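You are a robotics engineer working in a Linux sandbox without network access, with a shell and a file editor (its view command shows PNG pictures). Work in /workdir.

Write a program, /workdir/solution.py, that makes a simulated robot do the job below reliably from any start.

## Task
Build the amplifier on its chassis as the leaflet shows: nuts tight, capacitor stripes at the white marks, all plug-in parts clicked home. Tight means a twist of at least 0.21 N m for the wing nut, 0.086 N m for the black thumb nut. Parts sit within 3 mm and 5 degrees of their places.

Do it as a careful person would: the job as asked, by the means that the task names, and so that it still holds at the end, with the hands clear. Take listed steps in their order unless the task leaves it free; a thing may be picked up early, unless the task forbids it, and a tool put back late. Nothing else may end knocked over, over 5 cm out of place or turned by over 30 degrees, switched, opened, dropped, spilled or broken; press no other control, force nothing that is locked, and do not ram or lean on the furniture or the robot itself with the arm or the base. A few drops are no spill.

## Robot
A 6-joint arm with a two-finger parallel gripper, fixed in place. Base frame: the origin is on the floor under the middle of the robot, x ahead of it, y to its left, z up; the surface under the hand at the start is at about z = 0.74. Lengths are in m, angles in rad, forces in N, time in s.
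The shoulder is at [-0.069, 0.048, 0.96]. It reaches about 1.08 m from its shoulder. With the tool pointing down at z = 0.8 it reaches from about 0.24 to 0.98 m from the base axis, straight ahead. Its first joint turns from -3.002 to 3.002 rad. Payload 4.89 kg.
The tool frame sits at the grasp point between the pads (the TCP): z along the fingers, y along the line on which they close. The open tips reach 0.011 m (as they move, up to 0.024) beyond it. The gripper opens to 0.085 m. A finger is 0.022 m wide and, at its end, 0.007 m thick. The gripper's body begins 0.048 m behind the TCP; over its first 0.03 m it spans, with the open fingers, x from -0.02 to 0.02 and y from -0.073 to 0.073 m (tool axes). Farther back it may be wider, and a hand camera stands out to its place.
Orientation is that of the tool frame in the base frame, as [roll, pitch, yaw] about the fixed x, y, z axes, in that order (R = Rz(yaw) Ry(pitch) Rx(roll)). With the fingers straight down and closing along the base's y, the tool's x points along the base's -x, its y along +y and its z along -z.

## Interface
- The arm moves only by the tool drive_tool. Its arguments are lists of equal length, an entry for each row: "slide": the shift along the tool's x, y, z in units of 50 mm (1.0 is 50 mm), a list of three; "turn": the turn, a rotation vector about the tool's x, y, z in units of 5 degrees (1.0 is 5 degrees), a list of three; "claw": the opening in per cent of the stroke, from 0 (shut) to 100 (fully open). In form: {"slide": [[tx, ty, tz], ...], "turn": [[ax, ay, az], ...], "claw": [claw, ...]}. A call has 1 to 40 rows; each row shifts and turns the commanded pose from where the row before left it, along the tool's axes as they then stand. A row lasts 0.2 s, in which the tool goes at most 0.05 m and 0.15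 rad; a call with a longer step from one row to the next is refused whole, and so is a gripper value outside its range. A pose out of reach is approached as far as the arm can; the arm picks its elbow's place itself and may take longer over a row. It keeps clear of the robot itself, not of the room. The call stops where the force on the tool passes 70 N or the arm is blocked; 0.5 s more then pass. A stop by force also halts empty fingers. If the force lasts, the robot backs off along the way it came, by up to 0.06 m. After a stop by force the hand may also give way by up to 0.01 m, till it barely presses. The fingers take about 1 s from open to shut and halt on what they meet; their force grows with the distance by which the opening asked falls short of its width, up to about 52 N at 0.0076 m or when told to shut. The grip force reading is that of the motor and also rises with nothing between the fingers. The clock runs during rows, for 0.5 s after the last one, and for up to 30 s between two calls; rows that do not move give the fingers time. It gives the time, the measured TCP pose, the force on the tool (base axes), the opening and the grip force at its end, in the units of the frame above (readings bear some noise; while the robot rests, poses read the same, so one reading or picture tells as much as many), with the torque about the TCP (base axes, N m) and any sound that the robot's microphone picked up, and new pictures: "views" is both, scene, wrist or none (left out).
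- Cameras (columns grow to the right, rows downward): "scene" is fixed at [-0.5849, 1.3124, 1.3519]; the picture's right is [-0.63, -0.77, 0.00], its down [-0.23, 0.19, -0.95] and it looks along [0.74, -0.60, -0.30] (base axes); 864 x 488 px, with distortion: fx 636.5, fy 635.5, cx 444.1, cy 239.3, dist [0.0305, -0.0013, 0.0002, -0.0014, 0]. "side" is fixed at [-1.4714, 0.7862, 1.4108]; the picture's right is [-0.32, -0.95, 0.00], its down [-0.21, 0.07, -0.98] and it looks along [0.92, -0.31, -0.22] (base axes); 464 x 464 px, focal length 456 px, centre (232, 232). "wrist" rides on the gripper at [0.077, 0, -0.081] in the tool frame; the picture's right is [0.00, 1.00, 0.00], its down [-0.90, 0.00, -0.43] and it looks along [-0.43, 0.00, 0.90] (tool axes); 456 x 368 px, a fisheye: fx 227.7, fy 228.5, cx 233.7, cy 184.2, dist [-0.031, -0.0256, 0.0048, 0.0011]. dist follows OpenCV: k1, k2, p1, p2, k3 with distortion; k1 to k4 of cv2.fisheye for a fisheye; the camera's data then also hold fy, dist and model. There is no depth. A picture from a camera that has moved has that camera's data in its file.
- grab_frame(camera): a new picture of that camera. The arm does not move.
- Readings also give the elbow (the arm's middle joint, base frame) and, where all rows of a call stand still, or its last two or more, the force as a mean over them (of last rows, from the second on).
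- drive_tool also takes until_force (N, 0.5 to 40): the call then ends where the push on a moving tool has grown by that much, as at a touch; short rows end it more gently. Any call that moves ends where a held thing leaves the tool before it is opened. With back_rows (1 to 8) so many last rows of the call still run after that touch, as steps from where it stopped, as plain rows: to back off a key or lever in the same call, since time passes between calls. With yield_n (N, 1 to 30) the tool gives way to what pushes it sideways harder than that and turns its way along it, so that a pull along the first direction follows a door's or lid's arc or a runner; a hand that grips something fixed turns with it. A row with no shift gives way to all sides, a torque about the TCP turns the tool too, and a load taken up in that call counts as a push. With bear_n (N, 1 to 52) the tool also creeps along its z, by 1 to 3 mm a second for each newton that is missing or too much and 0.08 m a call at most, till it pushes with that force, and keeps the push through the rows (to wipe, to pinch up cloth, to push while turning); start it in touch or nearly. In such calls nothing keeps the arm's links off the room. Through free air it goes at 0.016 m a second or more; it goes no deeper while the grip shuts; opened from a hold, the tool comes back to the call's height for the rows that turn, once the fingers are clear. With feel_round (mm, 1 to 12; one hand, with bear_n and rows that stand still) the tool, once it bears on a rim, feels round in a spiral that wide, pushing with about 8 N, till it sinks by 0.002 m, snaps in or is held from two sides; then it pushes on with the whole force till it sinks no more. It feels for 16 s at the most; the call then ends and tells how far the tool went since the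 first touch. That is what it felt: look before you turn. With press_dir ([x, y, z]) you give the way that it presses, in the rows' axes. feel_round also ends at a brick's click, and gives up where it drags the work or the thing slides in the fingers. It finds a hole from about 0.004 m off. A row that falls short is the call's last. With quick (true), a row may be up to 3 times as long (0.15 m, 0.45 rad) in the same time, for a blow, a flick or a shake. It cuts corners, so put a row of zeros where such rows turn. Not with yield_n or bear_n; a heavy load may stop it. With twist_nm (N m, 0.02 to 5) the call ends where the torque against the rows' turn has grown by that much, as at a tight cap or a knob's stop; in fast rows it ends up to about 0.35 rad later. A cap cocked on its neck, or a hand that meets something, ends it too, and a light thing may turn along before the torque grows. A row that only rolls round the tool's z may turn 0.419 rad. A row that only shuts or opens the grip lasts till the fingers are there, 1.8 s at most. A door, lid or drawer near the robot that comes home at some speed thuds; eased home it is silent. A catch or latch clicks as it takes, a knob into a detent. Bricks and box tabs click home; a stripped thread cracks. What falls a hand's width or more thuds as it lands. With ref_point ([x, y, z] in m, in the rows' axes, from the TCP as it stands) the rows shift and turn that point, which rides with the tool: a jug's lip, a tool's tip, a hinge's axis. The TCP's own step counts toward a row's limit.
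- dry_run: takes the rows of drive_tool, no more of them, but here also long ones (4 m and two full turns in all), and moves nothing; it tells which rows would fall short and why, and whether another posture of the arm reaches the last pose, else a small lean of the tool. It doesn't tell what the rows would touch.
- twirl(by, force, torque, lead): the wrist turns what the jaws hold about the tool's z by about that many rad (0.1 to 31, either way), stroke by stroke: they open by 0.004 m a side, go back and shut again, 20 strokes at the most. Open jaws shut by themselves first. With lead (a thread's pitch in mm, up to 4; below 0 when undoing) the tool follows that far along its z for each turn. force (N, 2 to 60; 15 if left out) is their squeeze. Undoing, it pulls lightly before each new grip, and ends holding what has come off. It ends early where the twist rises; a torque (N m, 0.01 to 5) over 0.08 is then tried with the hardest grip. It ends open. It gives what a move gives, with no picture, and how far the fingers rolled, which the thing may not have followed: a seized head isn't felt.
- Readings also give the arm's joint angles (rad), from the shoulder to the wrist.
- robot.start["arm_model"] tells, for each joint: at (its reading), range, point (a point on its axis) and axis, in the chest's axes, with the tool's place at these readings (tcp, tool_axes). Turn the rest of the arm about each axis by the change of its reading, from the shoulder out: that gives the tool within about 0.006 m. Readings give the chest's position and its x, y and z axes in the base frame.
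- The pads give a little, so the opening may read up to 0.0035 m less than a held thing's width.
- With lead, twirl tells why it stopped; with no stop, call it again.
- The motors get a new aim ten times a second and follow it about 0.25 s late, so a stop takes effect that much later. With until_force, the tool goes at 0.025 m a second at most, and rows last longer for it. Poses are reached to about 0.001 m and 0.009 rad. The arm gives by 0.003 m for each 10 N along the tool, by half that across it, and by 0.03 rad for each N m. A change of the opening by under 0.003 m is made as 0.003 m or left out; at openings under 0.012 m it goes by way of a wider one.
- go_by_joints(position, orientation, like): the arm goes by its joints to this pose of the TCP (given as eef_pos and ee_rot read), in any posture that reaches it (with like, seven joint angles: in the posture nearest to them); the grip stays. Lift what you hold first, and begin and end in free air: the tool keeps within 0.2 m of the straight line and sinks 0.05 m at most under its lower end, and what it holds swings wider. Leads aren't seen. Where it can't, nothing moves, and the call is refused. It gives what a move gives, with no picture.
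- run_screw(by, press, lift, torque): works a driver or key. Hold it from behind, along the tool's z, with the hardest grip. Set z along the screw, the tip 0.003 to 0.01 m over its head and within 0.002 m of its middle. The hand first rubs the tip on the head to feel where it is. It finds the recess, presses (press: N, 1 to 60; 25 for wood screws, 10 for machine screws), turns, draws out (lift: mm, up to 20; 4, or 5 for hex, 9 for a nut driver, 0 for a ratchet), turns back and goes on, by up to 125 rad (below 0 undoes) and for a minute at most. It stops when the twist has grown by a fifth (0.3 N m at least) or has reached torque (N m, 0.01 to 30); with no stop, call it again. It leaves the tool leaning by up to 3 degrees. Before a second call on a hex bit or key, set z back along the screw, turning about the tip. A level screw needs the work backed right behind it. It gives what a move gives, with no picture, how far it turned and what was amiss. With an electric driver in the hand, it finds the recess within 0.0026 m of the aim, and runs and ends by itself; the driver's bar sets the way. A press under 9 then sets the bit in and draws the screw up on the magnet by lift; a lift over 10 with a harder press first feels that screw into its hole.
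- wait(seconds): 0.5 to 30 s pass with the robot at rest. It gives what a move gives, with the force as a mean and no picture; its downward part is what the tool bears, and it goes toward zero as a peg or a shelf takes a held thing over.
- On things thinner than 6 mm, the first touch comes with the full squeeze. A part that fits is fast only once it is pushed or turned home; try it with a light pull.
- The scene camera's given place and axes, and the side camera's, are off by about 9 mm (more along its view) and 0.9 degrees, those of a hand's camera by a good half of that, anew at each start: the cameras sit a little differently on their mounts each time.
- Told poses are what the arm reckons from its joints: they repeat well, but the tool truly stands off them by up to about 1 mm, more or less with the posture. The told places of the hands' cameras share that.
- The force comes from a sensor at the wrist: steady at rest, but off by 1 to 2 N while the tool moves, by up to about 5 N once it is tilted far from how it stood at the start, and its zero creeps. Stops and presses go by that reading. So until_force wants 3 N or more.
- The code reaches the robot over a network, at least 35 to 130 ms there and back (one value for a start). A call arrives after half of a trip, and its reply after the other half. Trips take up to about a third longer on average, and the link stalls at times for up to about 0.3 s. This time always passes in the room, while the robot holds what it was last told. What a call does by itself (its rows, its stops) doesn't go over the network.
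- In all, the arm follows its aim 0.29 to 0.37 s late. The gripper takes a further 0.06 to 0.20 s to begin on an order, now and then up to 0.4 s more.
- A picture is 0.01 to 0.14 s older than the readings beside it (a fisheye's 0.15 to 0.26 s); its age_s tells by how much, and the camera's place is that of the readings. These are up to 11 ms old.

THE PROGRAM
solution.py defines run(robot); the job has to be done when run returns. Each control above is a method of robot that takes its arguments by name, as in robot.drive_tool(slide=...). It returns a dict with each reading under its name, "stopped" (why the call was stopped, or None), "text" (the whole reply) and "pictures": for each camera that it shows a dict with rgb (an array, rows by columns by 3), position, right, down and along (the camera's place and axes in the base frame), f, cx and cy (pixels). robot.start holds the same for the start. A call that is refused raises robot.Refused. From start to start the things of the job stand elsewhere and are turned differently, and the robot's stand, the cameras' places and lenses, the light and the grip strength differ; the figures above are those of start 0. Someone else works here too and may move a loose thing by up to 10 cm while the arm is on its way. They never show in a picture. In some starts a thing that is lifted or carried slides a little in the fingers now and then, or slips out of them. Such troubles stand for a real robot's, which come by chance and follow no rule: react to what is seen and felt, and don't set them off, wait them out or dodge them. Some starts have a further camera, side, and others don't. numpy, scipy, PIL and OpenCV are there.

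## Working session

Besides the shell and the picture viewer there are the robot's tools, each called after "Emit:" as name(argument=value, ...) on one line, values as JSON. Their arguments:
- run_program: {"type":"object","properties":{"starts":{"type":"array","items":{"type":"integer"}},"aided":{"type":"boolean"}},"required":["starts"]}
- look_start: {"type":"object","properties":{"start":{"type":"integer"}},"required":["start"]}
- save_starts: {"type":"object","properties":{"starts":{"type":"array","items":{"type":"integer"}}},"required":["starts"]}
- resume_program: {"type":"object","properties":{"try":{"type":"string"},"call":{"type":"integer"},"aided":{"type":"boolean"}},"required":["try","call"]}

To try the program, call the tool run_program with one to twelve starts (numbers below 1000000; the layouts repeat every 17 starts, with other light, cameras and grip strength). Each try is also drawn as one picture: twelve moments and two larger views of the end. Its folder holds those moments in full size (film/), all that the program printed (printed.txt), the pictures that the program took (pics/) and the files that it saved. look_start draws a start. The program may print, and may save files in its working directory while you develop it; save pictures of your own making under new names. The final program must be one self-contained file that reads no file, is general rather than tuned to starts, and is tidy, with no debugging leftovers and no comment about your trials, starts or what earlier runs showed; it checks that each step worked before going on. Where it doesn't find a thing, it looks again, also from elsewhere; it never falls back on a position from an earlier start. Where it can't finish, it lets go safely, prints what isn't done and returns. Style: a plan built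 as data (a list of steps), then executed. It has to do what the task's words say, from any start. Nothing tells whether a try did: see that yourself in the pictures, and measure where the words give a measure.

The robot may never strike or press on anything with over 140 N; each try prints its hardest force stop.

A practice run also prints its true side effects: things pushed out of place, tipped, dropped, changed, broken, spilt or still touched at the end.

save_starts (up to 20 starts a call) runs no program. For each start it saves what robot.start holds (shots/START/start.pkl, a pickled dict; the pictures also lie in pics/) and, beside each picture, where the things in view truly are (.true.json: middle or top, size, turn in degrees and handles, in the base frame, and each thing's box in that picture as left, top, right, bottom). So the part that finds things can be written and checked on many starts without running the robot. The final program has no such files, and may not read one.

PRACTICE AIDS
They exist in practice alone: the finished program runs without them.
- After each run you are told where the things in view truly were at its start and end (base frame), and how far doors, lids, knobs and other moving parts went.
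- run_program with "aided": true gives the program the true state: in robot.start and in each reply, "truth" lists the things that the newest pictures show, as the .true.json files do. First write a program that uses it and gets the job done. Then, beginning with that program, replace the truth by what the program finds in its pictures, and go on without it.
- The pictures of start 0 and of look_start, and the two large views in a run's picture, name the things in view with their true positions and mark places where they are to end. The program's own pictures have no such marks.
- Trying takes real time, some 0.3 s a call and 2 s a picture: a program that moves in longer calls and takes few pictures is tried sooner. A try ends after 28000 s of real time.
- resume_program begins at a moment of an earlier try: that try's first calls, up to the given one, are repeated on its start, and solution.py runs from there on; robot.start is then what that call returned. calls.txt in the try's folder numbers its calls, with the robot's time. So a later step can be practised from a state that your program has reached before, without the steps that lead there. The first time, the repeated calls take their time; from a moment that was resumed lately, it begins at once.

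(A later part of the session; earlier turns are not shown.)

```bash
cd /workdir; cat src/p50_find.py src/p60_world.py
```

```text
# ---------------------------------------------------------------- telling paints apart

def likelihoods(view, colours):
    """The log-likelihood of every paint (last axis) for a view's colours, over an unknown one's."""
    result = np.empty(colours.shape[:-1] + (len(COLOURS),), np.float32)
    burnt_out = (colours * view.tint > 247) @ [1, 2, 4]
    for pattern in np.unique(burnt_out):
        where = burnt_out == pattern
        some, doubt = colours[where], np.diag([4.5 + 14 * (pattern >> k & 1) for k in range(3)]) ** 2
        for k, colour in enumerate(0.9 * COLOURS):
            cover = 0.27 ** 2 * np.outer(colour, colour) + GLOSS[k] ** 2 + doubt
            misfit = (((some - colour) @ np.linalg.inv(cover)) * (some - colour)).sum(-1)
            result[where, k] = 13 - 4.5 * np.log1p(misfit / 6) - 0.5 * np.linalg.slogdet(cover)[1]
    return result


def likeliest_paints(view):
    """For every pixel its paint's number; -1 for an unknown one, HAND where nothing shows."""
    if view.paints is None:
        odds = likelihoods(view, view.image())
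        view.paints = np.where(odds.max(-1) > -0.5, odds.argmax(-1), -1)
        view.paints[view.paints == HAND] = BLACK
        bench = cv2.morphologyEx(np.uint8(view.paints == BENCH), cv2.MORPH_OPEN, np.ones((3, 3)))
        _, labels, stats, _ = cv2.connectedComponentsWithStats(bench, connectivity=4)
        view.paints[(view.paints == BENCH) & ((stats[labels, cv2.CC_STAT_AREA] < 1500) | (bench == 0))] = -1
        pixels = np.mgrid[:odds.shape[1], :odds.shape[0]].T
        fingers = trace([(finger_solids(view.gap), view.tool)], view.eye,
                        view.rays(pixels[::2, ::2].reshape(-1, 2)))[1] == HAND
        fingers = cv2.resize(np.uint8(fingers.reshape(pixels[::2, ::2].shape[:2])), odds.shape[1::-1])
        view.paints[~view.shows(pixels) | (cv2.dilate(fingers, np.ones((19, 19))) > 0)] = HAND
    return view.paints


def paints_at(view, points):
    paints = likeliest_paints(view)
    pixels = np.clip(np.rint(view.pixels(points)).astype(int), 0, np.array(paints.shape[::-1]) - 1)
    return paints[pixels[..., 1], pixels[..., 0]]


def paint_numbers(names):
    return [PAINT_NAMES.index(name) for name in names.split()]


# ---------------------------------------------------------------- recognising parts

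class Window:
    """The pixels of a view around a point, in which a thing of some radius is sought."""

    def __init__(self, view, point, radius, reach, around=()):
        self.view = view
        per_metre = view.focal[0] / length(point - view.eye)
        self.step = max(0.8, radius * per_metre / (18 if radius < 0.1 else 36))
        self.reach = int(reach * per_metre / self.step + 1)
        half = int(1.1 * radius * per_metre / self.step + 4) + self.reach
        pixels = view.pixels(point) + self.step * np.mgrid[-half:half + 1, -half:half + 1].T
        inner = (slice(self.reach, -self.reach),) * 2
        ways = view.rays(pixels)
        self.ways = ways[inner]
        hand = (finger_solids(view.gap), view.tool)
        behind = trace([hand, *around], view.eye, ways.reshape(-1, 3))[1].reshape(ways.shape[:2])
        shown = view.shows(pixels, 2) & (cv2.dilate(np.uint8(behind == HAND), np.ones((3, 3))) == 0)
        odds = likelihoods(view, view.sample(pixels, 1 if self.step < 2 else 2))
        self.paints = 1 / (1 + np.exp(np.maximum(odds.max(-1, keepdims=True), 0) - odds - 2))
        self.ground = np.maximum(np.take_along_axis(self.paints, behind[..., None], -1)[..., 0],
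                                 self.paints[..., [BENCH, WOOD]].max(-1))
        self.paints[~shown], self.ground[~shown] = 0.4, 0.7
        self.bare = np.float32(behind == BENCH)

    def match(self, kind, pose):
        """How alike the kind looks here, from 0 to 1, and the pose slid to where it does most."""
        depth, paint, _, _ = trace([(kind.solids, pose)], self.view.eye, self.ways.reshape(-1, 3))
        paint = np.where(np.isfinite(depth), paint, -1).reshape(self.ways.shape[:2])
        body = np.uint8(paint >= 0)
        if not body.any():
            return 0.0, pose

        def mean(picture, mask):
            return cv2.matchTemplate(np.ascontiguousarray(picture), np.float32(mask / mask.sum()),
                                     cv2.TM_CCORR)

        masks = {k: paint == k for k in np.unique(paint) if k >= 0}
        weights = {k: mask.sum() ** 0.6 for k, mask in masks.items()}
        inside = sum(weights[k] * mean(self.paints[..., k], mask) for k, mask in masks.items())
        own = self.paints[..., list(masks)].max(-1)
        outside = mean(np.maximum(self.ground * (1 - 0.6 * own * self.bare), 0.6 * (1 - own)),
                       cv2.dilate(body, np.ones((7, 7))) > body)
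        scores = inside / sum(weights.values()) * outside
        cell = np.array(np.unravel_index(scores.argmax(), scores.shape))
        middle = kind.middle_at(pose)
        there = self.view.pixels(middle) + (cell[::-1] - self.reach) * self.step
        return float(scores.max()), shift(*self.view.on_level(there, middle[2]) - middle) @ pose


def orientations(kind, stances):
    """A kind's orientations on a level, as far as they look different."""
    for stance in stances:
        twins = kind.twins if abs(stance[2, 2]) > 0.9 else 1 + kind.two_ended
        for yaw in np.arange(0, 360 / twins, 15):
            yield turn(yaw * DEG * Z) @ stance


def recognise(views, kind, point, level, reach, around=(), stances=None):
    """The score and pose of a kind that rests on a level, about where the first view sees a point.

    The first view proposes poses, and all views judge them.
    """
    view = views[0]
    window = Window(view, point, kind.radius, reach, around)
    found = []
    for orientation in orientations(kind, stances or kind.stances):
        height = kind.middle_at(kind.resting(orientation, point, level))[2]
        place = view.on_level(view.pixels(point), height)
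        found.append(window.match(kind, kind.resting(orientation, place, level)))
    found.sort(key=lambda match: -match[0])
    others = [Window(other, kind.middle_at(found[0][1]), 1.2 * kind.radius, 2 * MM, around)
              for other in views[1:]]
    return max(((np.mean([score] + [other.match(kind, pose)[0] for other in others]), pose)
                for score, pose in found[:12]), key=lambda match: match[0])


def best_views(views, point, count):
    """The nearest views that show a point well."""
    ring = point + 0.012 * np.array([X, -X, Y, -Y])
    good = [view for view in views if (paints_at(view, ring) != HAND).all()]
    return sorted(good, key=lambda view: length(view.eye - point))[:count]


def patches(view, kind, level):
    """The middles of a view's patches that have a kind's colours and could be of its size."""
    mask = np.isin(likeliest_paints(view), paint_numbers(kind.colours))
    _, _, stats, centres = cv2.connectedComponentsWithStats(np.uint8(mask))
    for (*_, wide, high, area), centre in zip(stats[1:], centres[1:]):
        point = view.on_level(centre, level + kind.middle[2])
        far = length(point - view.eye)
        across = 2 * kind.radius * view.focal[0] / far
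        if (view.eye[2] - level > 0.6 * far and area > max(6, 0.04 * across ** 2)
                and max(wide, high) < 1.4 * across + 4):
            yield point


def sightings(views, kind, level, wanted, around=()):
    """Scores and poses, best first, of what looks like a kind at the points that are wanted."""
    tried, found = [], []
    for point, view in sorted(((point, view) for view in views for point in patches(view, kind, level)
                               if wanted(point)), key=lambda pair: length(pair[0] - pair[1].eye)):
        if all(length((point - other)[:2]) > 0.7 * kind.radius + 0.004 for other in tried):
            tried.append(point)
            judges = [view] + [other for other in best_views(views, point, 3) if other is not view]
            found.append(recognise(judges[:3], kind, point, level, 0.5 * kind.radius, around))
    return sorted(found, key=lambda match: -match[0])


# ---------------------------------------------------------------- big things, seen from above

def level_cells(frame, low, high, pitch):
    xs, ys = (np.arange(a, b, pitch) for a, b in zip(low, high))
    return carry(frame, np.stack([*np.meshgrid(xs, ys), np.zeros((len(ys), len(xs)))], -1))


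def best_oblong(filled, bare, pitch, half, yaws, open_back=False):
    """The score, cell and yaw of the oblong that is best filled and has a bare rim round it."""
    reach = int((length(half) + 0.03) / pitch)
    offsets = np.mgrid[-reach:reach + 1, -reach:reach + 1].T * pitch
    found = []
    for yaw in yaws:
        local = offsets @ turn(yaw * Z)[:2, :2]
        beyond = (np.abs(local) - half).max(-1)
        rim = (beyond > 0.003) & (beyond < 0.025) & (local[..., 1] < (half[1] if open_back else 1))
        inside, rim = np.float32((beyond < 0) / (beyond < 0).sum()), np.float32(rim / rim.sum())
        score = (cv2.filter2D(np.float32(filled), -1, inside - rim)
                 * np.minimum(1, 2 * cv2.filter2D(np.float32(bare), -1, rim)))
        found.append((score.max(), np.unravel_index(score.argmax(), score.shape), yaw))
    return max(found)


def chassis_guess(view):
    """Where a view shows a blue-grey oblong of the chassis's size with wood round it, or None."""
    cells = level_cells(shift(*view.eye[:2], BENCH_HEIGHT + 0.012), (-0.65, -0.65), (0.65, 0.65), 0.005)
    paints = paints_at(view, cells)
    score, cell, yaw = best_oblong(np.isin(paints, paint_numbers('chassis grey steel navy blue fins')),
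                                   paints == BENCH, 0.005, (0.162, 0.082), np.arange(60) * 3 * DEG)
    return shift(*cells[cell][:2], BENCH_HEIGHT) @ turn(yaw * Z) if score > 0.45 else None


def fit_chassis(view, guess):
    stages = ((4, 5), (3, 4), (2, 3))
    return max((fit_pose([view], CHASSIS.solids, guess @ turn(yaw * Z), (0.03, 0.03) + ON_LEVEL[2:],
                         (), stages) for yaw in (0, math.pi)), key=lambda fit: fit[1])


class Relief:
    """How high unknown things may stand on the bench: all space that no view shows to be empty."""

    LOW, HIGH, PITCH = np.array([-0.85, -0.5]), np.array([0.9, 0.65]), 0.005

    def __init__(self, views, frame):
        self.frame = frame
        self.cells = level_cells(frame, self.LOW, self.HIGH, self.PITCH)
        paints = np.array([paints_at(view, self.cells) for view in views])
        seen, bare = (paints != HAND).sum(0), (paints == BENCH).sum(0)
        self.bare = bare > 0.2 * seen
        wide = cv2.morphologyEx(np.uint8(self.bare), cv2.MORPH_OPEN, np.ones((9, 9)))
        self.bench = cv2.fillConvexPoly(0 * wide, cv2.convexHull(cv2.findNonZero(wide)), 1) > 0
        covered = np.uint8(self.bench & ~self.bare & (seen > 1))
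        standing = cv2.morphologyEx(covered, cv2.MORPH_OPEN, np.ones((3, 3))) > 0
        self.heights = np.zeros(standing.shape, np.float32)
        for height in np.arange(0.01, 0.31, 0.01):
            self.heights[standing] = height
            paints = np.array([paints_at(view, self.cells[standing] + height * Z) for view in views])
            standing[standing] = (paints == BENCH).sum(0) < np.clip((paints != HAND).sum(0) / 3, 1, 2)

    def leaflet(self):
        """The pose of the leaflet that stands behind the frame's origin, or None."""
        behind = np.abs(carry(inverse(self.frame), self.cells)[..., 0]) < 0.45
        score, cell, yaw = best_oblong((self.heights > 0) & behind, self.bare, self.PITCH,
                                       (0.212, 0.07), np.arange(-40, 41, 1.5) * DEG, open_back=True)
        pose = self.frame @ turn(yaw * Z)
        pose[:3, 3] = self.cells[cell]
        return pose @ shift(0, -0.07, 0) if score > 0.65 else None

    def leave_out(self, kind, pose, margin):
        """Forgets what stands where a thing with its own model does."""
        corners = np.int32(np.rint(self.index(carry(pose, kind.corners))))
        mask = cv2.fillConvexPoly(np.zeros(self.heights.shape, np.uint8), cv2.convexHull(corners), 1)
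        self.heights[cv2.dilate(mask, np.ones((2 * int(margin / self.PITCH) + 1,) * 2)) > 0] = 0

    def index(self, points):
        return (carry(inverse(self.frame), points)[..., :2] - self.LOW) / self.PITCH

    def at(self, picture, points):
        cells = np.clip(np.rint(self.index(points)).astype(int), 0, np.array(picture.shape[::-1]) - 1)
        return picture[cells[..., 1], cells[..., 0]]
# ---------------------------------------------------------------- what is known to stand where

@dataclass(eq=False)
class Thing:
    kind: Kind
    pose: np.ndarray
    loose: bool = True

    @property
    def middle(self):
        return self.kind.middle_at(self.pose)

    def outline(self):
        return cv2.convexHull(np.float32(carry(self.pose, self.kind.corners)[:, :2]))

    def covers(self, point, margin):
        return cv2.pointPolygonTest(self.outline(), (float(point[0]), float(point[1])), True) > -margin


class World:
    """The things with a model, and the relief of all else."""

    FAR = 0.03

    def __init__(self):
        self.things = []
        self.relief = self.roofs = None

    def take_relief(self, relief):
        self.relief = relief
        self.roofs = [cv2.dilate(relief.heights, cv2.getStructuringElement(cv2.MORPH_ELLIPSE, (n, n)))
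                      for n in (3, 11, 21)]

    def scene(self, point, without=(), within=0.08):
        """The models that may show near a point."""
        return [(thing.kind.solids, thing.pose) for thing in self.things if thing not in without
                and length(thing.middle - point) < thing.kind.radius + within]

    def room(self, points, radii, without=(), only=None):
        """The room, up to FAR, that is left round each of some balls."""
        flat, radii = points.reshape(-1, 3), np.broadcast_to(radii, points.shape[:-1]).ravel()
        room = np.full(len(flat), self.FAR)
        if only is None:
            roof = 0 if self.relief is None else np.choose(
                np.digitize(radii, (0.008, 0.032)), [self.relief.at(r, flat) for r in self.roofs])
            room = np.minimum(room, flat[:, 2] - radii - BENCH_HEIGHT - roof)
        for thing in only or self.things:
            near = np.flatnonzero(np.linalg.norm(flat - thing.middle, axis=1)
                                  < thing.kind.radius + radii + self.FAR)
            if thing in without or not len(near):
                continue
            local = carry(inverse(thing.pose), flat[near])
            for solid in thing.kind.solids:
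                close = np.linalg.norm(local - solid.middle, axis=1) < solid.radius + radii[near] + room[near]
                if close.any():
                    some = near[close]
                    room[some] = np.minimum(room[some], solid.distance(local[close]) - radii[some])
        return room.reshape(points.shape[:-1])

    def free_distance(self, without):
        """For each cell of the relief, how far the nearest thing or edge of the bench is."""
        free = np.uint8(self.relief.bench & (self.relief.heights == 0))
        for thing in self.things:
            if thing not in without:
                corners = self.relief.index(carry(thing.pose, thing.kind.corners))
                cv2.fillConvexPoly(free, cv2.convexHull(np.int32(np.rint(corners))), 0)
        return cv2.distanceTransform(free, cv2.DIST_L2, 5) * self.relief.PITCH


# ---------------------------------------------------------------- planning grips and ways

HOVER = 0.045
LEAN_LIMIT = 62 * DEG


@dataclass
class Move:
    """A way to take a thing to a goal. hold is the tool's pose in the thing's frame."""
    cost: float
    hold: np.ndarray
    width: float
    opening: float
    source: np.ndarray
    goal: np.ndarray


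def lean_of(tool):
    return math.acos(np.clip(-tool[2, 2], -1, 1))


def grip_frames(kind, pose):
    """Each grip of a kind with each way to turn the finger tips, which stand at the grip's middle."""
    level = math.atan2(pose[2, 1], pose[2, 0]) if kind.cylinder and abs(pose[2, 2]) < 0.9 else 0
    for grip in kind.grips:
        spins = range(SPINS // kind.twins if kind.cylinder else 1)
        other = X if grip.axis[2] else Z
        for spin, sign, step in itertools.product(spins, (1, -1), range(1 if grip.axis[2] else 24)):
            frame = np.eye(4)
            frame[:3, :3] = np.array([np.cross(other, sign * grip.axis), sign * grip.axis, -other]).T
            spun = turn((level + spin * math.tau / SPINS) * Z)
            frame = spun @ shift(*grip.patch.mean(0)) @ frame @ turn(step * 15 * DEG * Y)
            yield grip, frame, carry(inverse(frame) @ spun, grip.patch)


def seatings(patch):
    """Where the tips may stand from a grip's middle, and how well the pads cover its faces there."""
    deepest = min(patch[:, 2].max() / MM + 5, 34 + patch[:, 2].min() / MM)
    places = np.array([(x, 0, z) for x in (0, -2, 2, -4, 4, -6, 6, -8, 8)
                       for z in np.arange(deepest, patch[:, 2].min() / MM + 1, -1.5)]) * MM
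    away = patch - places[:, None]
    cover = np.clip(np.minimum(0.011 - np.abs(away[..., 0]), -away[..., 2]) / 0.002, 0, 1).mean(1)
    worth = cover - 25 * np.abs(places[:, 0])
    return places[cover > 0.4], worth[cover > 0.4]


class Planner:
    def __init__(self, world, kinematics):
        self.world, self.kinematics = world, kinematics

    def body_balls(self, angles, extra=()):
        """Balls round the wrist, the forearm and the hand's body, and more in the tool's frame."""
        (elbow, end, root, centre), tool = self.kinematics.chain(angles)
        balls = np.vstack([HAND_BALLS, *extra])
        return np.vstack([np.c_[carry(tool, balls[:, :3]), balls[:, 3]], [*centre, 0.068], [*root, 0.068],
                          *[[*(end + (elbow - end) * k / 4), 0.066] for k in range(3)]])

    def body_room(self, postures, extra=(), without=()):
        balls = np.array([self.body_balls(angles, extra) for angles in postures])
        return self.world.room(balls[..., :3], balls[..., 3], without).min(1)

    def posture_cost(self, tool, without=()):
        """How awkward it is for the arm to come down to this pose; None where it cannot."""
        angles = self.kinematics.joints(tool, 0.12)
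        if angles is None or self.kinematics.joints(shift(0, 0, HOVER + 0.02) @ tool) is None:
            return None
        room = self.body_room([angles], without=without)[0]
        if room < 0 or abs(math.sin(angles[4])) < 0.35:
            return None
        return (0.3 * max(0, 1 - room / 0.015) + 0.3 * max(0, 0.6 - angles[2])
                + 0.01 * angles[5] ** 2 + 0.15 * lean_of(tool) ** 2)

    def seating_costs(self, thing, pose, tips, width, opening, places):
        """The cost of each place of the tips about a pose of the tips; inf where they do not fit."""
        tool = tips @ shift(0, 0, -tip_depth(width))
        cost = self.posture_cost(tool, [thing])
        if cost is None:
            return None
        opened = finger_points(opening)
        skin = np.vstack([opened, finger_points(width)])
        points = carry(tool, skin[None, :, :3] + places[:, None])
        room = self.world.room(points, skin[:, 3], [thing]).min(1)
        own = self.world.room(points[:, :len(opened)], opened[:, 3], only=[Thing(thing.kind, pose)]).min(1)
        return np.where(np.minimum(room, own) > 0, cost + 0.5 * np.maximum(0, 1 - room / 0.002), np.inf)

    def moves(self, thing, goals, leans=(0, LEAN_LIMIT)):
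        """Ways to take a thing to any of some poses, with a lean in a range there, best first."""
        kind, found, known = thing.kind, [], {}

        def cheapest(poses, limits, grip, frame, opening, places):
            options = []
            for pose in poses:
                tips = pose @ frame
                if abs(tips[2, 1]) < 0.4 and limits[0] <= lean_of(tips) <= limits[1]:
                    key = (grip, len(places), *np.round(tips[:3].ravel(), 4))
                    if key not in known:
                        known[key] = self.seating_costs(thing, pose, tips, grip.width, opening, places)
                    if known[key] is not None:
                        options.append((known[key] + 3 * abs(tips[2, 1]), pose))
            return options

        sources, goals = kind.same_as(thing.pose), [same for goal in goals for same in kind.same_as(goal)]
        for grip, frame, patch in grip_frames(kind, thing.pose):
            if not any(leans[0] <= lean_of(goal @ frame) <= leans[1] for goal in goals):
                continue
            places, worth = seatings(patch)
            opening = grip.width + 0.007
            starts = cheapest(sources, (0, LEAN_LIMIT), grip, frame, opening, places)
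            if not starts or np.isinf([cost for cost, _ in starts]).all():
                continue
            start_costs = np.array([cost for cost, _ in starts])
            for cost, goal in cheapest(goals, leans, grip, frame, opening, places):
                total = cost + start_costs.min(0) - worth
                best = total.argmin()
                if np.isfinite(total[best]):
                    hold = frame @ shift(*places[best] - tip_depth(grip.width) * Z)
                    found.append(Move(total[best], hold, grip.width, opening,
                                      starts[start_costs[:, best].argmin()][1], goal))
        return sorted(found, key=lambda move: move.cost)

    def spots(self, thing, towards, count=4):
        """Roomy places on the bench, well within reach, to put a thing down on its way."""
        relief, free = self.world.relief, self.world.free_distance([thing])
        cells = relief.cells[..., :2]
        out = np.linalg.norm(cells - self.kinematics.base[:2], axis=-1)
        way = np.linalg.norm(cells - thing.middle[:2], axis=-1) + np.linalg.norm(cells - towards[:2], axis=-1)
        worth = np.minimum(free, thing.kind.radius + 0.06) - 0.06 * way - np.maximum(0, np.abs(out - 0.6) - 0.14)
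        for _ in range(count):
            spot = cells.reshape(-1, 2)[worth.argmax()]
            worth[np.linalg.norm(cells - spot, axis=-1) < 0.09] = -1
            yield spot, free

    def resting_places(self, thing, stance, spot, free):
        """Poses of a thing in a stance on a spot that leave room round it."""
        kind = thing.kind
        low, high = kind.corners.min(0), kind.corners.max(0)
        box = np.stack(np.meshgrid(*np.linspace(low, high, 9).T), -1).reshape(-1, 3)
        twins = kind.twins if abs(stance[2, 2]) > 0.9 else 1
        poses = [kind.resting(turn(yaw * DEG * Z) @ stance, spot, BENCH_HEIGHT)
                 for yaw in np.arange(0, 360 / twins, 15 if twins == SPINS else 30)]
        return [pose for pose in poses if self.world.relief.at(free, carry(pose, box)).min() > 0.012]

    def way(self, start, goal, extra, without=()):
        """Legs of tool poses from one pose in the air to another, as low as is free; or None."""
        ends = [self.kinematics.joints(pose, -0.02) for pose in (start, goal)]
        if ends[0] is None or ends[1] is None:
            return None
        least = min(0.008, *self.body_room(ends, extra, without) - 0.001)
        lower, higher = sorted((start[2, 3], goal[2, 3]))
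        for level in [lower, *(higher + np.arange(0, 0.4, 0.025))]:
            lifted = [self.kinematics.raised(q, level - pose[2, 3]) for q, pose in zip(ends, (start, goal))]
            corners = [ends[0], *lifted, ends[1]]
            legs = [self.kinematics.between(a, b, 4) for a, b in zip(corners, corners[1:]) if length(a - b) > 1e-6]
            if all(self.body_room(leg, extra, without).min() >= least for leg in legs):
                return [[self.kinematics.chain(q)[1] for q in leg[3::4]] for leg in legs]
        return None
```

```bash
cd /workdir; cat dev/lib.py dev/exp2.py dev/exp.py solution.py dev/ov.py dev/m_nut.py
```

```text
"""loads the source parts into one namespace"""
import glob as _g, pickle, sys, os, time, json
for _f in sorted(_g.glob('/workdir/src/p*.py')):
    exec(compile(open(_f).read(),_f,'exec'))
np.set_printoptions(precision=4,suppress=True,linewidth=170)
def loadv(f,lens,gap=0.085):
    d=pickle.load(open(f,'rb')); v=View(d['pic'],lens,d.get('gap',gap)); v.d=d; v.name=os.path.basename(f)[:-4]; return v
def grid(T,k):
    T=list(T); h=max(t.shape[0] for t in T); w=max(t.shape[1] for t in T)
    T=[np.pad(t,((0,h-t.shape[0]),(0,w-t.shape[1]),(0,0))) for t in T]
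    while len(T)%k: T.append(T[0]*0)
    return np.vstack([np.hstack(T[i:i+k]) for i in range(0,len(T),k)])
def overlay(v,solids,pose,around=(),size=420,gamma=.75,box=None,label=None,dots=True):
    e=Edges(v,solids,pose,around,spacing=1.3)
    px=e.pixels if len(e.pixels) else v.pixels(place_of(pose))[None]
    c=(px.min(0)+px.max(0))/2; h=(px.max(0)-px.min(0)).max()/2+10
    if box is not None: c,h=box
    k=size/(2*h); M=np.array([[k,0,size/2-k*c[0]],[0,k,size/2-k*c[1]]])
    im=cv2.warpAffine(v.raw[...,::-1].copy(),M,(size,size),flags=cv2.INTER_CUBIC)
    im=(255*(im/255.)**gamma).astype(np.uint8)
    if len(e.pixels) and dots:
        s=e.support(np.zeros(len(e.pixels)))
        for p,q in zip(e.pixels,s):
            cv2.circle(im,tuple(int(a) for a in np.rint((M@np.r_[p,1])*8)),6,(0,255,0) if q>.2 else (0,255,255) if q>-.2 else (255,0,255),-1,cv2.LINE_AA,3)
    cv2.putText(im,f'{label or getattr(v,"name","")} {e.score():.2f}',(3,14),0,.5,(255,255,255),1,cv2.LINE_AA)
    return im
def save(name,im): cv2.imwrite(f'/workdir/pics/{name}.png',im)
def fitdims(build,dims,views,pose,lens,fixed=(),cam=False,posedof=(1,1,0,0,0,1),iters=((2,4),(1,3),(1,2),(1,2)),perview=0.0003,around=(),sig=2.0):
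    """dims: dict of mm values. Fits dims, pose and optionally the mount."""
    names=[k for k in dims if k not in fixed]; dims=dict(dims); nv=len(views); off=np.zeros((nv,3))
    for scale,reach in iters:
        S=build(**dims); E=[];J=[]
        pert=[build(**{**dims,k:dims[k]+1e-4}) for k in names]
        for vi,v in enumerate(views):
            P=shift(*off[vi])@pose
            e=Edges(v,S,P,around,scale=scale,reach=reach,spacing=3.137); 
            if not len(e.points): continue
            C=inverse(v.pose)@P; eye=carry(inverse(P),v.eye); cols=[]
            for Sp in pert:
                pts=np.vstack([s.edges(eye,e.step)[0] for s in Sp if s.sharp])
                if len(pts)!=len(e.all_points): cols.append(np.zeros(len(e.points))); continue
                cols.append(((v.project(carry(C,pts[e.kept]))-e.pixels)*e.across).sum(1)/1e-4)
            for a in np.eye(6): cols.append(e.predicted(inverse(v.pose)@turned_about(shift(*a[:3]*1e-6)@P,place_of(P),a[3:]*1e-6))/1e-6)
            for a in np.eye(6): cols.append(e.predicted(inverse(v.pose@nudge(a*1e-6))@P)/1e-6)
            B=np.zeros((len(e.points),3*nv))
            for k in range(3): B[:,3*vi+k]=cols[len(names)+k]
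            E.append(e); J.append(np.c_[np.array(cols).T,B])
        lee=np.r_[np.full(len(names),sig),np.array(posedof)*[.01,.01,.01,.1,.1,.1]+1e-9,(np.array([.005]*3+[.02]*3) if cam else np.full(6,1e-9)),np.full(3*nv,perview+1e-9)]
        x=np.zeros(len(lee)); JJ=np.vstack(J); x0=np.r_[np.zeros(len(names)+12),off.ravel()]
        for slack in (2,1.2,.8,.5,.4,.4):
            F=[e.matches(j@x,slack) for e,j in zip(E,J)]
            r=(np.concatenate([f[0] for f in F])-JJ@x); w=np.concatenate([f[1] for f in F])/(1+(r/slack/scale)**2)/(.6*scale)**2
            N=JJ.T@(JJ*w[:,None])+np.diag(lee**-2.); x=x+np.linalg.solve(N,JJ.T@(w*r)-(x+x0)/lee**2)
        n=len(names)
        for k,d in zip(names,x): dims[k]+=d
        pose=turned_about(shift(*x[n:n+3])@pose,place_of(pose)+x[n:n+3],x[n+3:n+6]); lens.error=lens.error@nudge(x[n+6:n+12]); off+=x[n+12:].reshape(-1,3)
    sd=np.sqrt(np.diag(np.linalg.inv(N)))
    print('rms',np.sqrt((w*r*r).sum()/w.sum()).round(3),'score',np.mean([e.score() for e in E]).round(2),'pose',as_six(pose),'mount',as_six(lens.error),'off sd mm',off.std(0)*1000)
    print(', '.join(f'{k}={dims[k]:.2f}'+(f'(±{s:.1f})' if s>.15 else '') for k,s in zip(names,sd)))
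    return dims,pose,off
def ortho(v,pose,hx,hy,res,z=0):
    Xg,Yg=np.meshgrid(np.arange(-hx,hx,res),-np.arange(-hy,hy,res)-res*0)
    m=v.pixels(carry(pose,np.stack([Xg,Yg,Xg*0+z],-1))).astype(np.float32)
    return cv2.remap(v.raw[...,::-1].copy(),m[...,0],m[...,1],cv2.INTER_CUBIC)
def G(d): return type('o',(),d)
def loadp(f,lens,gap=0.085):
    d=json.load(open(f[:-4]+'.json')); d['rgb']=cv2.imread(f)[...,::-1].copy(); v=View(d,lens,gap); v.name=f.split('/')[-3][-7:]+'/'+f.split('/')[-1][:3]; return v
def survey(s):
    r=f'/workdir/data/{s}/'; lens=Lens(); C,lens.error=pickle.load(open(r+'cal.pkl','rb'))
    return C,[loadv(f,lens) for f in sorted(_g.glob(r+'sv*.pkl'))],[loadv(f,lens) for f in sorted(_g.glob(r+'cal?.pkl'))],pickle.load(open(r+'truth.pkl','rb'))
TRUE={'rubber pad':PAD,'ring transformer':RING,'clamp disc':DISC,'green main board':BOARD,'wing nut':WING_NUT,'black thumb nut':THUMB_NUT,'yellow fuse cover':COVER,'blue relay':RELAY,'striped capacitor':CAPACITOR,'red amplifier card':CARD,'blue control board':CONTROL,'grey ribbed knob':GREY_KNOB,'orange ribbed knob':ORANGE_KNOB,'white ceramic fuse':FUSE,'disc rest':DISC_REST}
KINDS={k.name:k for k in list(globals().values()) if isinstance(k,Kind)}
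def world_of(s):
    "world from the truth-seeded poses"
    C,V,K,truth=survey(s); V=V+K[:1]; w=World(); R=Relief(V,C); w.things=[Thing(CHASSIS,C,False),Thing(LEAFLET,R.leaflet(),False)]
    w.things+=[Thing(KINDS[n],P) for n,P in pickle.load(open('/workdir/dev/poses.pkl','rb'))[s] if n!='disc rest']
    F=sightings(V,CARD_RACK,.74,lambda p:length(p-carry(C,[.24,-.05,0]))<.06); w.things.append(Thing(CARD_RACK,F[0][1],False))
    for t in w.things: R.leave_out(t.kind,t.pose,.012 if t.kind not in (PAD,DISC) else .02)
    w.take_relief(R); return w,C
def kin(s=0): return Kinematics(pickle.load(open(f'/workdir/shots/{s}/start.pkl','rb')))
from exp import *
B=lambda x,y,z,R=UPRIGHT:shift((47+x)*MM,y*MM,(20+z)*MM)@R
def up(P,h): return shift(0,0,h)@P
def f3(x,k=1): return np.round(np.array(x)*k,1).tolist()
class H:
    def __init__(s,robot,start):
        s.r=robot; s.a=Arm(robot); s.w,s.C=world_of(start); s.a.lens.error=pickle.load(open(f'/workdir/data/{start}/cal.pkl','rb'))[1]
        s.p=Planner(s.w,kin(start)); s.a.kinematics=s.p.kinematics; s.held=None; s.n=0; s.chassis=s.w.things[0]
    def state(s,name): pickle.dump(([(t.kind.name,t.pose,t.loose) for t in s.w.things],s.a.aim,s.a.claw,s.held and s.w.things.index(s.held),getattr(s,'hold',None)),open(f'/workdir/data/st_{name}.pkl','wb')); print('state',name,'clock',s.a.reply['clock'])
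    def load(s,name):
        T,s.a.aim,s.a.claw,h,s.hold=pickle.load(open(f'/workdir/data/st_{name}.pkl','rb')); s.w.things=[Thing(KINDS[n],P,l) for n,P,l in T]; s.held=h and s.w.things[h]; s.chassis=s.w.things[0]
    def get(s,kind,loose=True): return [t for t in s.w.things if t.kind is kind and t.loose==loose][0]
    def travel(s,goal,rest=2):
        extra=[finger_balls(s.a.gap)]
        if s.held: c=carry(inverse(s.hold),s.held.kind.corners); extra.append(np.c_[c,np.full(len(c),.004)])
        legs=s.p.way(s.a.aim,goal,extra,[s.held]); assert legs is not None
        ok=s.a.follow([p for leg in legs for p in leg+leg[-1:]],rest=rest)
        if not ok: print('STOPPED',s.a.stopped)
    def snap(s,name,kind=None,P=None,around=()):
        v=s.a.look(); s.n+=1; keep(v,f'{s.n:02d}_{name}',mount=s.a.lens.error); return v
    def draw(s,v,kind,P,around=(),name=''): cv2.imwrite(f'o{s.n:02d}_{name}.png',overlay(v,kind.solids,P,around,label=name))
    def look_at(s,pt,d=.165):
        best=[]; q0=s.a.kinematics.joints(s.a.aim,-.1)
        for yaw in np.arange(0,360,30)*DEG:
            for lean in (0,.35,.7):
                T=pointing_down([0,0,0],yaw,lean); T=shift(*(pt-carry(T,place_of(CAMERA_IN_TOOL)+d*np.array([-.35,0,.937]))))@T
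                q=s.a.kinematics.joints(T,.1)
                if q is not None and s.p.body_room([q],[finger_balls(.085)])[0]>.008: best.append((lean+.2*abs(q[5]),T))
        s.travel(min(best,key=lambda b:b[0])[1])
    def take(s,t,goals,leans=(0,LEAN_LIMIT),squeeze=0.02,pick=None):
        s.a.claw=100; s.look_at(t.middle,.165+.5*max(0,t.kind.radius-.03)); v=s.snap('see'); ar=s.w.scene(t.middle,[t])
        t.pose,sc=fit_pose([v],t.kind.solids,t.pose,around=ar); s.draw(v,t.kind,t.pose,ar,'see')
        M=s.p.moves(t,goals(),leans); m=M[0] if pick is None else [m for m in M if pick(m)][0]; t.pose=m.source
        s.a.claw=100*m.opening/STROKE; s.travel(up(m.source@m.hold,HOVER)); v2=s.snap('hover')
        P,sc2=fit_pose([v,v2],t.kind.solids,t.pose,around=ar); d=place_of(P)-place_of(t.pose); t.pose=P
        T=P@m.hold; s.a.go_exactly(up(T,.03)); s.a.follow([up(T,.004)]); s.a.follow([T],pace=.002,rest=2); f0=s.a.force
        s.a.grip(max(0,m.width-squeeze)); s.a.follow([],rest=2,loaded=True); f1=s.a.force
        s.hold=inverse(t.pose)@s.a.pose; s.held=t
        v=s.snap('held'); P2,sc3=fit_pose([v],t.kind.solids,t.pose,(.002,.002,1e-4,.01,.01,.05),around=ar); s.draw(v,t.kind,P2,ar,'held')
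        print(t.kind.name,'scores',f3([sc,sc2,sc3],100),'hover d',f3(d,1e3),'lean',round(lean_of(T)/DEG),'gap',s.a.gap,'F',f3(f0),f3(f1),'closing moved',f3(as_six(inverse(t.pose)@P2)[:3],1e3))
        s.hold=inverse(P2)@s.a.pose
        s.a.follow([up(s.a.aim,.004)],pace=.002); s.a.follow([up(s.a.aim,HOVER)]); return m
    def inhand(s,v):
        t=s.held; P=v.tool@inverse(s.hold); ar=s.w.scene(place_of(P),[t],.15)
        P2,sc=fit_pose([v],t.kind.solids,P,(.002,.0005,.0005,.005,.03,.01),ar,axes=v.tool[:3,:3]); s.draw(v,t.kind,P2,ar,'inhand')
        print('  in hand',f3(v.tool[:3,:3].T@(t.kind.middle_at(P2)-t.kind.middle_at(P)),1e3),f3(as_six(inverse(P)@P2)[3:],1/DEG),round(sc,2)); s.hold=inverse(P2)@v.tool; return P2
    def hover(s,goal,base,h):
        "goal: pose now; base thing gets refitted"
        rel=inverse(base.pose)@goal; s.travel(up(goal@s.hold,h+.012)); s.a.follow([up(goal@s.hold,h)],rest=3); v=s.snap('over'); P=s.inhand(v)
        ar=s.w.scene(base.middle,[s.held,base],.2)+[(s.held.kind.solids,P)]
        Pb,sc=fit_pose([v],base.kind.solids,base.pose,around=ar); s.draw(v,base.kind,Pb,ar,'base')
        print('  base moved',f3(place_of(Pb@rel)-place_of(goal),1e3),round(sc,2)); base.pose=Pb; return Pb@rel
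    def probe(s,goal,h,lim=40,over=.02,step=.001):
        s.a.go_exactly(up(goal@s.hold,h)); s.a.follow([],rest=3); f0=s.a.force; log=[]
        for k in range(int((h+over)/step)):
            s.a.follow([up(s.a.aim,-step)],rest=3,loaded=True); f=s.a.force-f0; z=(s.a.pose@inverse(s.hold))[2,3]-goal[2,3]
            snd=extra(s.a.reply); log.append(f'{z*1e3:.1f}:{f[2]:.0f}'+(f'({f[0]:.0f},{f[1]:.0f})' if length(f[:2])>2 else '')+(f'[{snd}]' if snd else ''))
            if f[2]>lim or s.a.stopped: break
        print('  probe',' '.join(log),s.a.stopped or ''); return f[2]
    def release(s,open_by=.007,ease=0.):
        t=s.held; t.pose=s.a.pose@inverse(s.hold)
        if ease>3: s.a.follow([up(s.a.aim,(ease-2)*.0003)],rest=1,loaded=True)
        s.a.grip(s.a.gap+open_by); s.held=None; s.a.follow([up(s.a.aim,.004)],pace=.002); s.a.follow([up(s.a.aim,HOVER)],rest=2)
    def stand(s,t,near):
        def goals():
            spot,free=next(s.p.spots(t,near)); return s.p.resting_places(t,UPRIGHT,spot,free)
        m=s.take(t,goals); s.travel(up(m.goal@s.hold,HOVER)); s.inhand(s.snap('stand')); f=s.probe(m.goal,.003,lim=2.5,over=.003); s.release(); t.pose=m.goal
    def fit(s,t,seat,base,h,lim=40,leans=(0,.02),release=True,pre=0,**k):
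        m=s.take(t,lambda:[up(base.pose@seat,pre)],leans,**k); goal=s.hover(up(m.goal,-pre),base,max(h,.02))
        f=s.probe(goal,h,lim)
        if release: s.release(ease=f); t.loose=False; s.snap('done')
        return goal
def extra(r): return [(q,r[q]) for q in r if r[q] is not None and q not in ('text', 'clock', 'eef_pos', 'ee_rot', 'ft_force', 'mean force', 'torque', 'finger_gap', 'gripper_force', 'joint angles', 'elbow', 'chest position', 'chest axes','pictures',"joints allow a turn about the tool's z of",'truth')] or ''
def poke(h,point,yaw,hh=.004,lim=45,gap=0.):
    "closed tips down onto a point; logs tip height above it"
    a=h.a; a.grip(gap); T=min((pointing_down(point+[0,0,tip_depth(gap)],yaw+k*math.pi) for k in (0,1)),key=lambda T:abs((a.kinematics.joints(T,-1))[5]))
    h.travel(up(T,.03)); h.hold=np.eye(4); h.probe(T,hh,lim); a.follow([up(a.pose,.04)],rest=2)
from lib import *
def keep(v,name,**k):
    pic=dict(rgb=v.raw,position=place_of(v.told),right=v.told[:3,0],down=v.told[:3,1],along=v.told[:3,2],f=v.focal[0],fy=v.focal[1],cx=v.centre[0],cy=v.centre[1],dist=v.bend[3::-1])
    pickle.dump(dict(pic=pic,gap=v.gap,**k),open(name+'.pkl','wb'))
def go(a,P,rest=2,**k):
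    if a.kinematics.joints(P) is None: print('unreachable',place_of(P)); return False
    return a.follow(a.kinematics.between(a.aim,P),rest=rest,**k)
def over(pt,h,yaw,lean=0,back=0.0):
    "camera h above pt"
    P=pointing_down([0,0,0],yaw,lean); return shift(*(np.array(pt)+[0,0,h]-back*np.array([np.cos(yaw),np.sin(yaw),0])-carry(P,place_of(CAMERA_IN_TOOL))))@P
def find_chassis(a):
    a.follow([shift(0,0,HIGH-a.pose[2,3])@a.pose])
    for az in (35,-15,80,-60):
        go(a,pointing_down([.06+.5*np.cos(az*DEG),.5*np.sin(az*DEG),HIGH],az*DEG)); v=a.look()
        g=chassis_guess(v)
        if g is None: continue
        az2=heading(place_of(g)); go(a,over(place_of(g),.4,az2,0,.08)); v2=a.look()
        g=chassis_guess(v2)
        if g is None: continue
        P,s=fit_chassis(v2,g)
        if s>.1: return P,v2
def calibrate(a,C,v0):
    yaw=heading(C[:3,1]); V=[v0]
    for x,y,h,dy,lean in ((0,-.02,.2,0,0),(.07,0,.17,1.5,0),(-.07,0,.17,-1.5,0),(0,-.13,.15,0,.5),(0.0,0,.19,2.2,-.3),(0,0,.19,-2.2,-.3)):
        P=over(carry(C,[x,y,0]),h,yaw+dy,lean,.03)
        if go(a,P): V.append(a.look())
    C,=fit_lens(a.lens,[(V,CHASSIS.solids,C)]); print('mount',as_six(a.lens.error),'chassis',as_six(C),[round(Edges(v,CHASSIS.solids,C).score(),2) for v in V])
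    return C,V
import sys; sys.path.insert(0,'/workdir/dev')
from exp2 import *
def run(robot):
    h=H(robot,3); a=h.a; h.load('cover'); bd=h.get(BOARD,False); yaw=heading(bd.pose[:3,1])
    print([(t.kind.name,f3(t.middle,1e3),f3(t.pose[2,:3])) for t in h.w.things if t.loose])
    for y in (40,-40):
        t=h.get(CAPACITOR); seat=shift(-.015,y*MM,.002)
        if abs(t.pose[2,2])<.9:
            def goals():
                spot,free=next(h.p.spots(t,t.middle)); return h.p.resting_places(t,UPRIGHT,spot,free)
            m=h.take(t,goals); h.travel(up(m.goal@h.hold,HOVER)); h.inhand(h.snap('stand')); h.probe(m.goal,.003,lim=2.5,over=.003); h.release(); t.pose=m.goal
        h.fit(t,seat,bd,.011,lim=45)
    h.state('caps')
    for x in (30,68):
        t=h.get(CARD); goal=h.fit(t,shift(x*MM,.030,.002),bd,.011,lim=12,leans=(0,LEAN_LIMIT))
        poke(h,carry(goal,[.004,0,.044]),yaw+math.pi/2,hh=.009,lim=45)
    h.state('cards')
    t=h.get(CONTROL); h.fit(t,shift(.048,-.034,.002),bd,.008,lim=45); h.state('control')
from lib import *
import glob
r=sys.argv[1]; F=sorted(glob.glob(f'/workdir/runs/{r}*/o*.png'))
if len(sys.argv)>2: F=[f for f in F if any(k in os.path.basename(f) for k in sys.argv[2:])]
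save('a',grid([cv2.resize(cv2.imread(f),(280,280),interpolation=cv2.INTER_AREA) for f in F[:20]],5)); print([os.path.basename(f) for f in F[:20]])
from lib import *
lens=Lens(); L=lambda r,n:loadv(f'/workdir/runs/{r}_start3/{n}.pkl',lens)
lens.error=L('016','06_see').d['mount']; lens.told_in_tool=nudge(np.array([-.76,-.4,.24,0,0,0])*1e-3)@CAMERA_IN_TOOL
def build(**d):
    g=G(d); return [Solid('black',g.sd,(0,g.sh)),Solid('black',g.bd,(g.b0,g.b1)),Solid('black',g.td,(g.b1,g.h),bore=g.bore)]
W=dict(wing=pickle.load(open('/workdir/data/st_board.pkl','rb'))[0],nuts=pickle.load(open('/workdir/data/st_nuts.pkl','rb'))[0])
P0=[P for n,P,l in W['wing'] if n=='thumb nut']+[P for n,P,l in W['nuts'] if n=='thumb nut']
T=[]
for V,P in zip(([L('016','06_see'),L('016','07_hover'),L('016','08_held')],[L('016','10_see'),L('016','11_hover'),L('016','12_held')],[L('017','01_see'),L('017','02_hover'),L('017','03_held')],[L('017','06_see'),L('017','07_hover'),L('017','08_held')]),P0):
    dims=dict(sd=9,sh=8.2,bd=15.5,b0=8.2,b1=19,td=14,h=20,bore=4.2)
    dims,P,off=fitdims(build,dims,V,P,lens,posedof=(1,1,0,0,0,1),iters=((1,3),(1,2),(1,2),(1,2)),sig=1.,fixed=('h',))
    T+=[overlay(v,build(**dims),shift(*o)@P,size=330) for v,o in zip(V,off)]
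save('a',grid(T,4))
```

```bash
cd /workdir; ls runs/027_start3 runs/027_start3/pics | head -120; cat runs/027_start3/printed.txt | cut -c1-400; grep -n "181[01]\." runs/027_start3/calls.txt | cut -c1-150 | head; python dev/ov.py 027 o19 o2
```

```text
runs/027_start3:
01_see.pkl
02_hover.pkl
03_held.pkl
04_stand.pkl
05_see.pkl
06_hover.pkl
07_held.pkl
08_over.pkl
09_done.pkl
10_see.pkl
11_hover.pkl
12_held.pkl
13_stand.pkl
14_see.pkl
15_hover.pkl
16_held.pkl
17_over.pkl
18_done.pkl
19_see.pkl
20_hover.pkl
21_held.pkl
22_over.pkl
23_done.pkl
24_see.pkl
25_hover.pkl
26_held.pkl
27_over.pkl
28_done.pkl
29_see.pkl
30_hover.pkl
31_held.pkl
32_over.pkl
33_done.pkl
calls.txt
film
film.png
o01_see.png
o03_held.png
o04_inhand.png
o05_see.png
o07_held.png
o08_base.png
o08_inhand.png
o10_see.png
o12_held.png
o13_inhand.png
o14_see.png
o16_held.png
o17_base.png
o17_inhand.png
o19_see.png
o21_held.png
o22_base.png
o22_inhand.png
o24_see.png
o26_held.png
o27_base.png
o27_inhand.png
o29_see.png
o31_held.png
o32_base.png
o32_inhand.png
pics
printed.txt
solution.py

runs/027_start3/pics:
1003_wrist.json
1003_wrist.png
1015_wrist.json
1015_wrist.png
1017_wrist.json
1017_wrist.png
1023_wrist.json
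1023_wrist.png
1029_wrist.json
1029_wrist.png
1067_wrist.json
1067_wrist.png
1069_wrist.json
1069_wrist.png
1071_wrist.json
1071_wrist.png
1077_wrist.json
1077_wrist.png
1081_wrist.json
1081_wrist.png
1094_wrist.json
1094_wrist.png
1096_wrist.json
1096_wrist.png
1102_wrist.json
1102_wrist.png
1107_wrist.json
1107_wrist.png
1144_wrist.json
1144_wrist.png
1146_wrist.json
1146_wrist.png
1148_wrist.json
1148_wrist.png
1155_wrist.json
1155_wrist.png
1160_wrist.json
1160_wrist.png
1180_wrist.json
1180_wrist.png
1217_wrist.json
1217_wrist.png
1219_wrist.json
1219_wrist.png
1225_wrist.json
1225_wrist.png
1230_wrist.json
1230_wrist.png
1248_wrist.json
1248_wrist.png
1284_wrist.json
1284_wrist.png
[('capacitor', [425.3, -390.9, 752.6], [1.0, 0.0, 0.0]), ('capacitor', [716.8, -241.0, 752.6], [1.0, 0.0, -0.0]), ('amplifier card', [400.4, -124.8, 747.2], [1.0, 0.0, -0.0]), ('amplifier card', [384.2, -206.2, 747.2], [1.0, -0.0, 0.0]), ('control board', [565.0, -468.0, 755.5], [0.0, 0.0, 1.0]), ('grey knob', [532.0, -396.0, 748.0], [0.0, 0.0, 1.0]), ('grey knob', [826.0, -164.0, 748.0], [0.0, 0.
capacitor scores [-18.1, -17.2, 25.9] hover d [-0.0, 1.4, 0.0] lean 30 gap 0.0247 F [0.3, 0.6, 1.1] [0.3, 0.5, 1.3] closing moved [-0.1, 0.0, 0.6]
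  in hand [-0.4, 0.2, 0.0] [-0.1, 1.2, -0.0] -0.05
  probe 1.7:-0 0.7:0 -0.6:0 -1.0:2 -0.9:4 
capacitor scores [-3.6, -1.7, 29.4] hover d [0.0, -0.8, -0.0] lean 0 gap 0.0239 F [0.1, 0.1, 0.5] [0.1, 0.2, 0.8] closing moved [0.0, 0.3, 0.0]
  in hand [0.2, 0.0, -0.0] [-0.3, 0.8, 0.0] 0.33
  base moved [-0.2, 0.3, 0.0] 0.32
  probe 9.6:-0 8.8:0 7.5:0 6.4:0 6.4:0 5.4:0 4.3:0 3.2:0 2.1:0 1.1:0 1.0:3 1.0:6 1.0:8 1.0:11 1.0:13(-2,1) 1.0:16(-2,2) 0.9:18(-3,2) 0.9:21(-4,2) 0.8:23(-5,2) 0.8:26(-6,3) 0.7:28(-6,3) 0.6:31(-7,4) 0.5:31(-7,4) 0.5:33(-7,4) 0.4:36(-8,4) 0.4:38(-6,6) 0.3:40(-6,6) -0.3:41(-7,6) -0.8:42(-6,5) -1.9:42(-6,4) -1.9:45(-6,4) 
capacitor scores [1.8, -11.4, 16.8] hover d [-0.2, -0.3, 0.0] lean 30 gap 0.0247 F [-0.6, -1.0, 1.6] [-0.5, -1.0, 2.0] closing moved [-0.1, -0.8, -0.1]
  in hand [-0.3, 0.0, -0.0] [0.3, 1.3, 0.1] 0.02
  probe 1.9:-0 1.1:0 -0.2:0 -1.0:0 -1.1:3 
capacitor scores [-12.5, -12.3, 15.4] hover d [0.3, -0.1, -0.0] lean 0 gap 0.0247 F [0.5, 0.3, -0.4] [0.6, 0.4, -0.0] closing moved [0.2, 0.1, -0.0]
  in hand [0.4, 0.1, 0.1] [-0.4, 0.1, 0.0] 0.36
  base moved [0.2, -0.4, 0.0] 0.58
  probe 10.1:-0 8.9:-1 8.3:1 7.9:1 7.4:3 7.1:4 6.4:7 6.3:8 6.0:10(-2,1) 5.8:12(-2,1) 4.6:13(-2,1) 4.3:15(-3,1) 4.3:16(-3,1) 4.0:18(-3,2) 0.7:13(-2,1)[[('heard', 'snap')]] 0.7:16(-3,1) 0.7:19(-4,1) 0.7:22(-4,2) 0.7:24(-4,2) 0.7:27(-5,2) 0.6:30(-5,3) 0.6:30(-5,3) 0.6:33(-6,3) 0.5:36(-7,3) -0.0:38(-7,4) -1.4:37(-6,3) -1.5:38(-7,4) -2.1:39(-7,4) -2.1:43(-8,5) -2.2:46(-8,5) 
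state caps clock 1811.6
amplifier card scores [40.1, 5.8, 15.4] hover d [-0.8, 0.2, 0.0] lean 30 gap 0.038 F [0.9, 1.8, -1.3] [0.6, 2.0, 2.6] closing moved [-0.3, 0.4, 0.9]
  in hand [-0.1, 0.5, -1.1] [-0.2, -4.9, -0.1] 0.3
  base moved [-0.5, 0.3, 0.0] 0.16
  probe 9.7:0 8.7:0 7.8:1 6.8:1 5.5:1 4.7:1 4.7:1 3.5:0 2.5:1 2.1:4 2.0:8 2.0:12 2.1:15 
  probe 8.2:0 7.1:0 6.1:0 5.0:0 4.4:0 3.3:0 2.3:0 1.3:0 0.2:1 -1.0:0 -1.7:0 -2.9:1 -3.9:0 -4.8:0 -5.8:0 -6.8:-0 -7.9:0 -8.8:0 -9.8:0 -10.9:1 -12.0:1 -12.8:1 -13.7:0 -14.8:0 -15.9:0 -16.9:0 -18.0:0 -19.0:1 
amplifier card scores [16.6, -8.5, 0.2] hover d [0.2, 0.8, 0.0] lean 30 gap 0.038 F [1.2, 1.2, 0.5] [0.7, 1.2, 3.8] closing moved [0.0, -0.7, 0.3]
  in hand [-0.3, 0.4, -0.1] [-0.1, 0.1, -0.1] 0.2
  base moved [0.1, 0.8, 0.0] 0.33
  probe 11.5:1 10.4:1 9.6:1 8.2:1 7.8:2 7.6:5(-2,-3) 7.4:8(-2,-3) 7.1:9(-2,-3) 6.0:11(-1,-3) 5.6:12(-1,-5) 4.9:14(-0,-6) 
  probe 7.9:-0 6.8:0 5.7:0 4.7:0 3.9:0 2.8:-0 1.8:0 0.9:-0 -0.0:-0 -1.0:-0 -2.2:-0 -3.2:-0 -3.9:0 -5.1:0 -6.1:-0 -7.1:-0 -8.0:-0 -9.0:0 -10.0:-0 -11.1:-0 -12.1:0 -12.9:0 -14.0:0 -15.2:0 -15.6:1 -15.7:3 -15.8:6 -15.9:8 
state cards clock 2022.3
control board scores [46.4, 43.6, 47.8] hover d [0.0, -0.2, -0.0] lean 0 gap 0.0127 F [0.4, -0.3, 0.4] [0.4, -0.2, 0.4] closing moved [0.3, 0.1, -0.0]
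  in hand [0.0, -0.3, 0.5] [0.1, -0.0, -0.1] 0.47
  base moved [0.7, -1.0, -0.0] 0.19
  probe 7.0:0 6.0:1 5.0:1 4.8:3 4.8:4 4.0:6 4.0:10(1,5) 3.9:12(0,6) 0.5:8(-0,7)[[('heard', 'snap')]] 0.5:8(-3,6) 0.5:11(-4,6) 0.5:14(-4,6) 0.5:16(-5,7) 0.5:19(-5,7) 0.5:22(-6,8) 0.5:25(-6,8) 0.5:27(-7,8) 0.5:30(-7,9) 0.4:33(-8,9) 0.4:35(-8,9) 0.4:38(-9,10) 0.2:39(-8,7) -0.6:40(-7,7) -0.7:43(-8,8) -0.7:45(-8,8) 
state control clock 2088.5
1073:1073 1810.1 s drive_tool
1074:1074 1811.6 s drive_tool
1075:1075 1811.6 s grab_frame
['o19_see.png', 'o21_held.png', 'o22_base.png', 'o22_inhand.png', 'o24_see.png', 'o26_held.png', 'o27_base.png', 'o27_inhand.png', 'o29_see.png']
```

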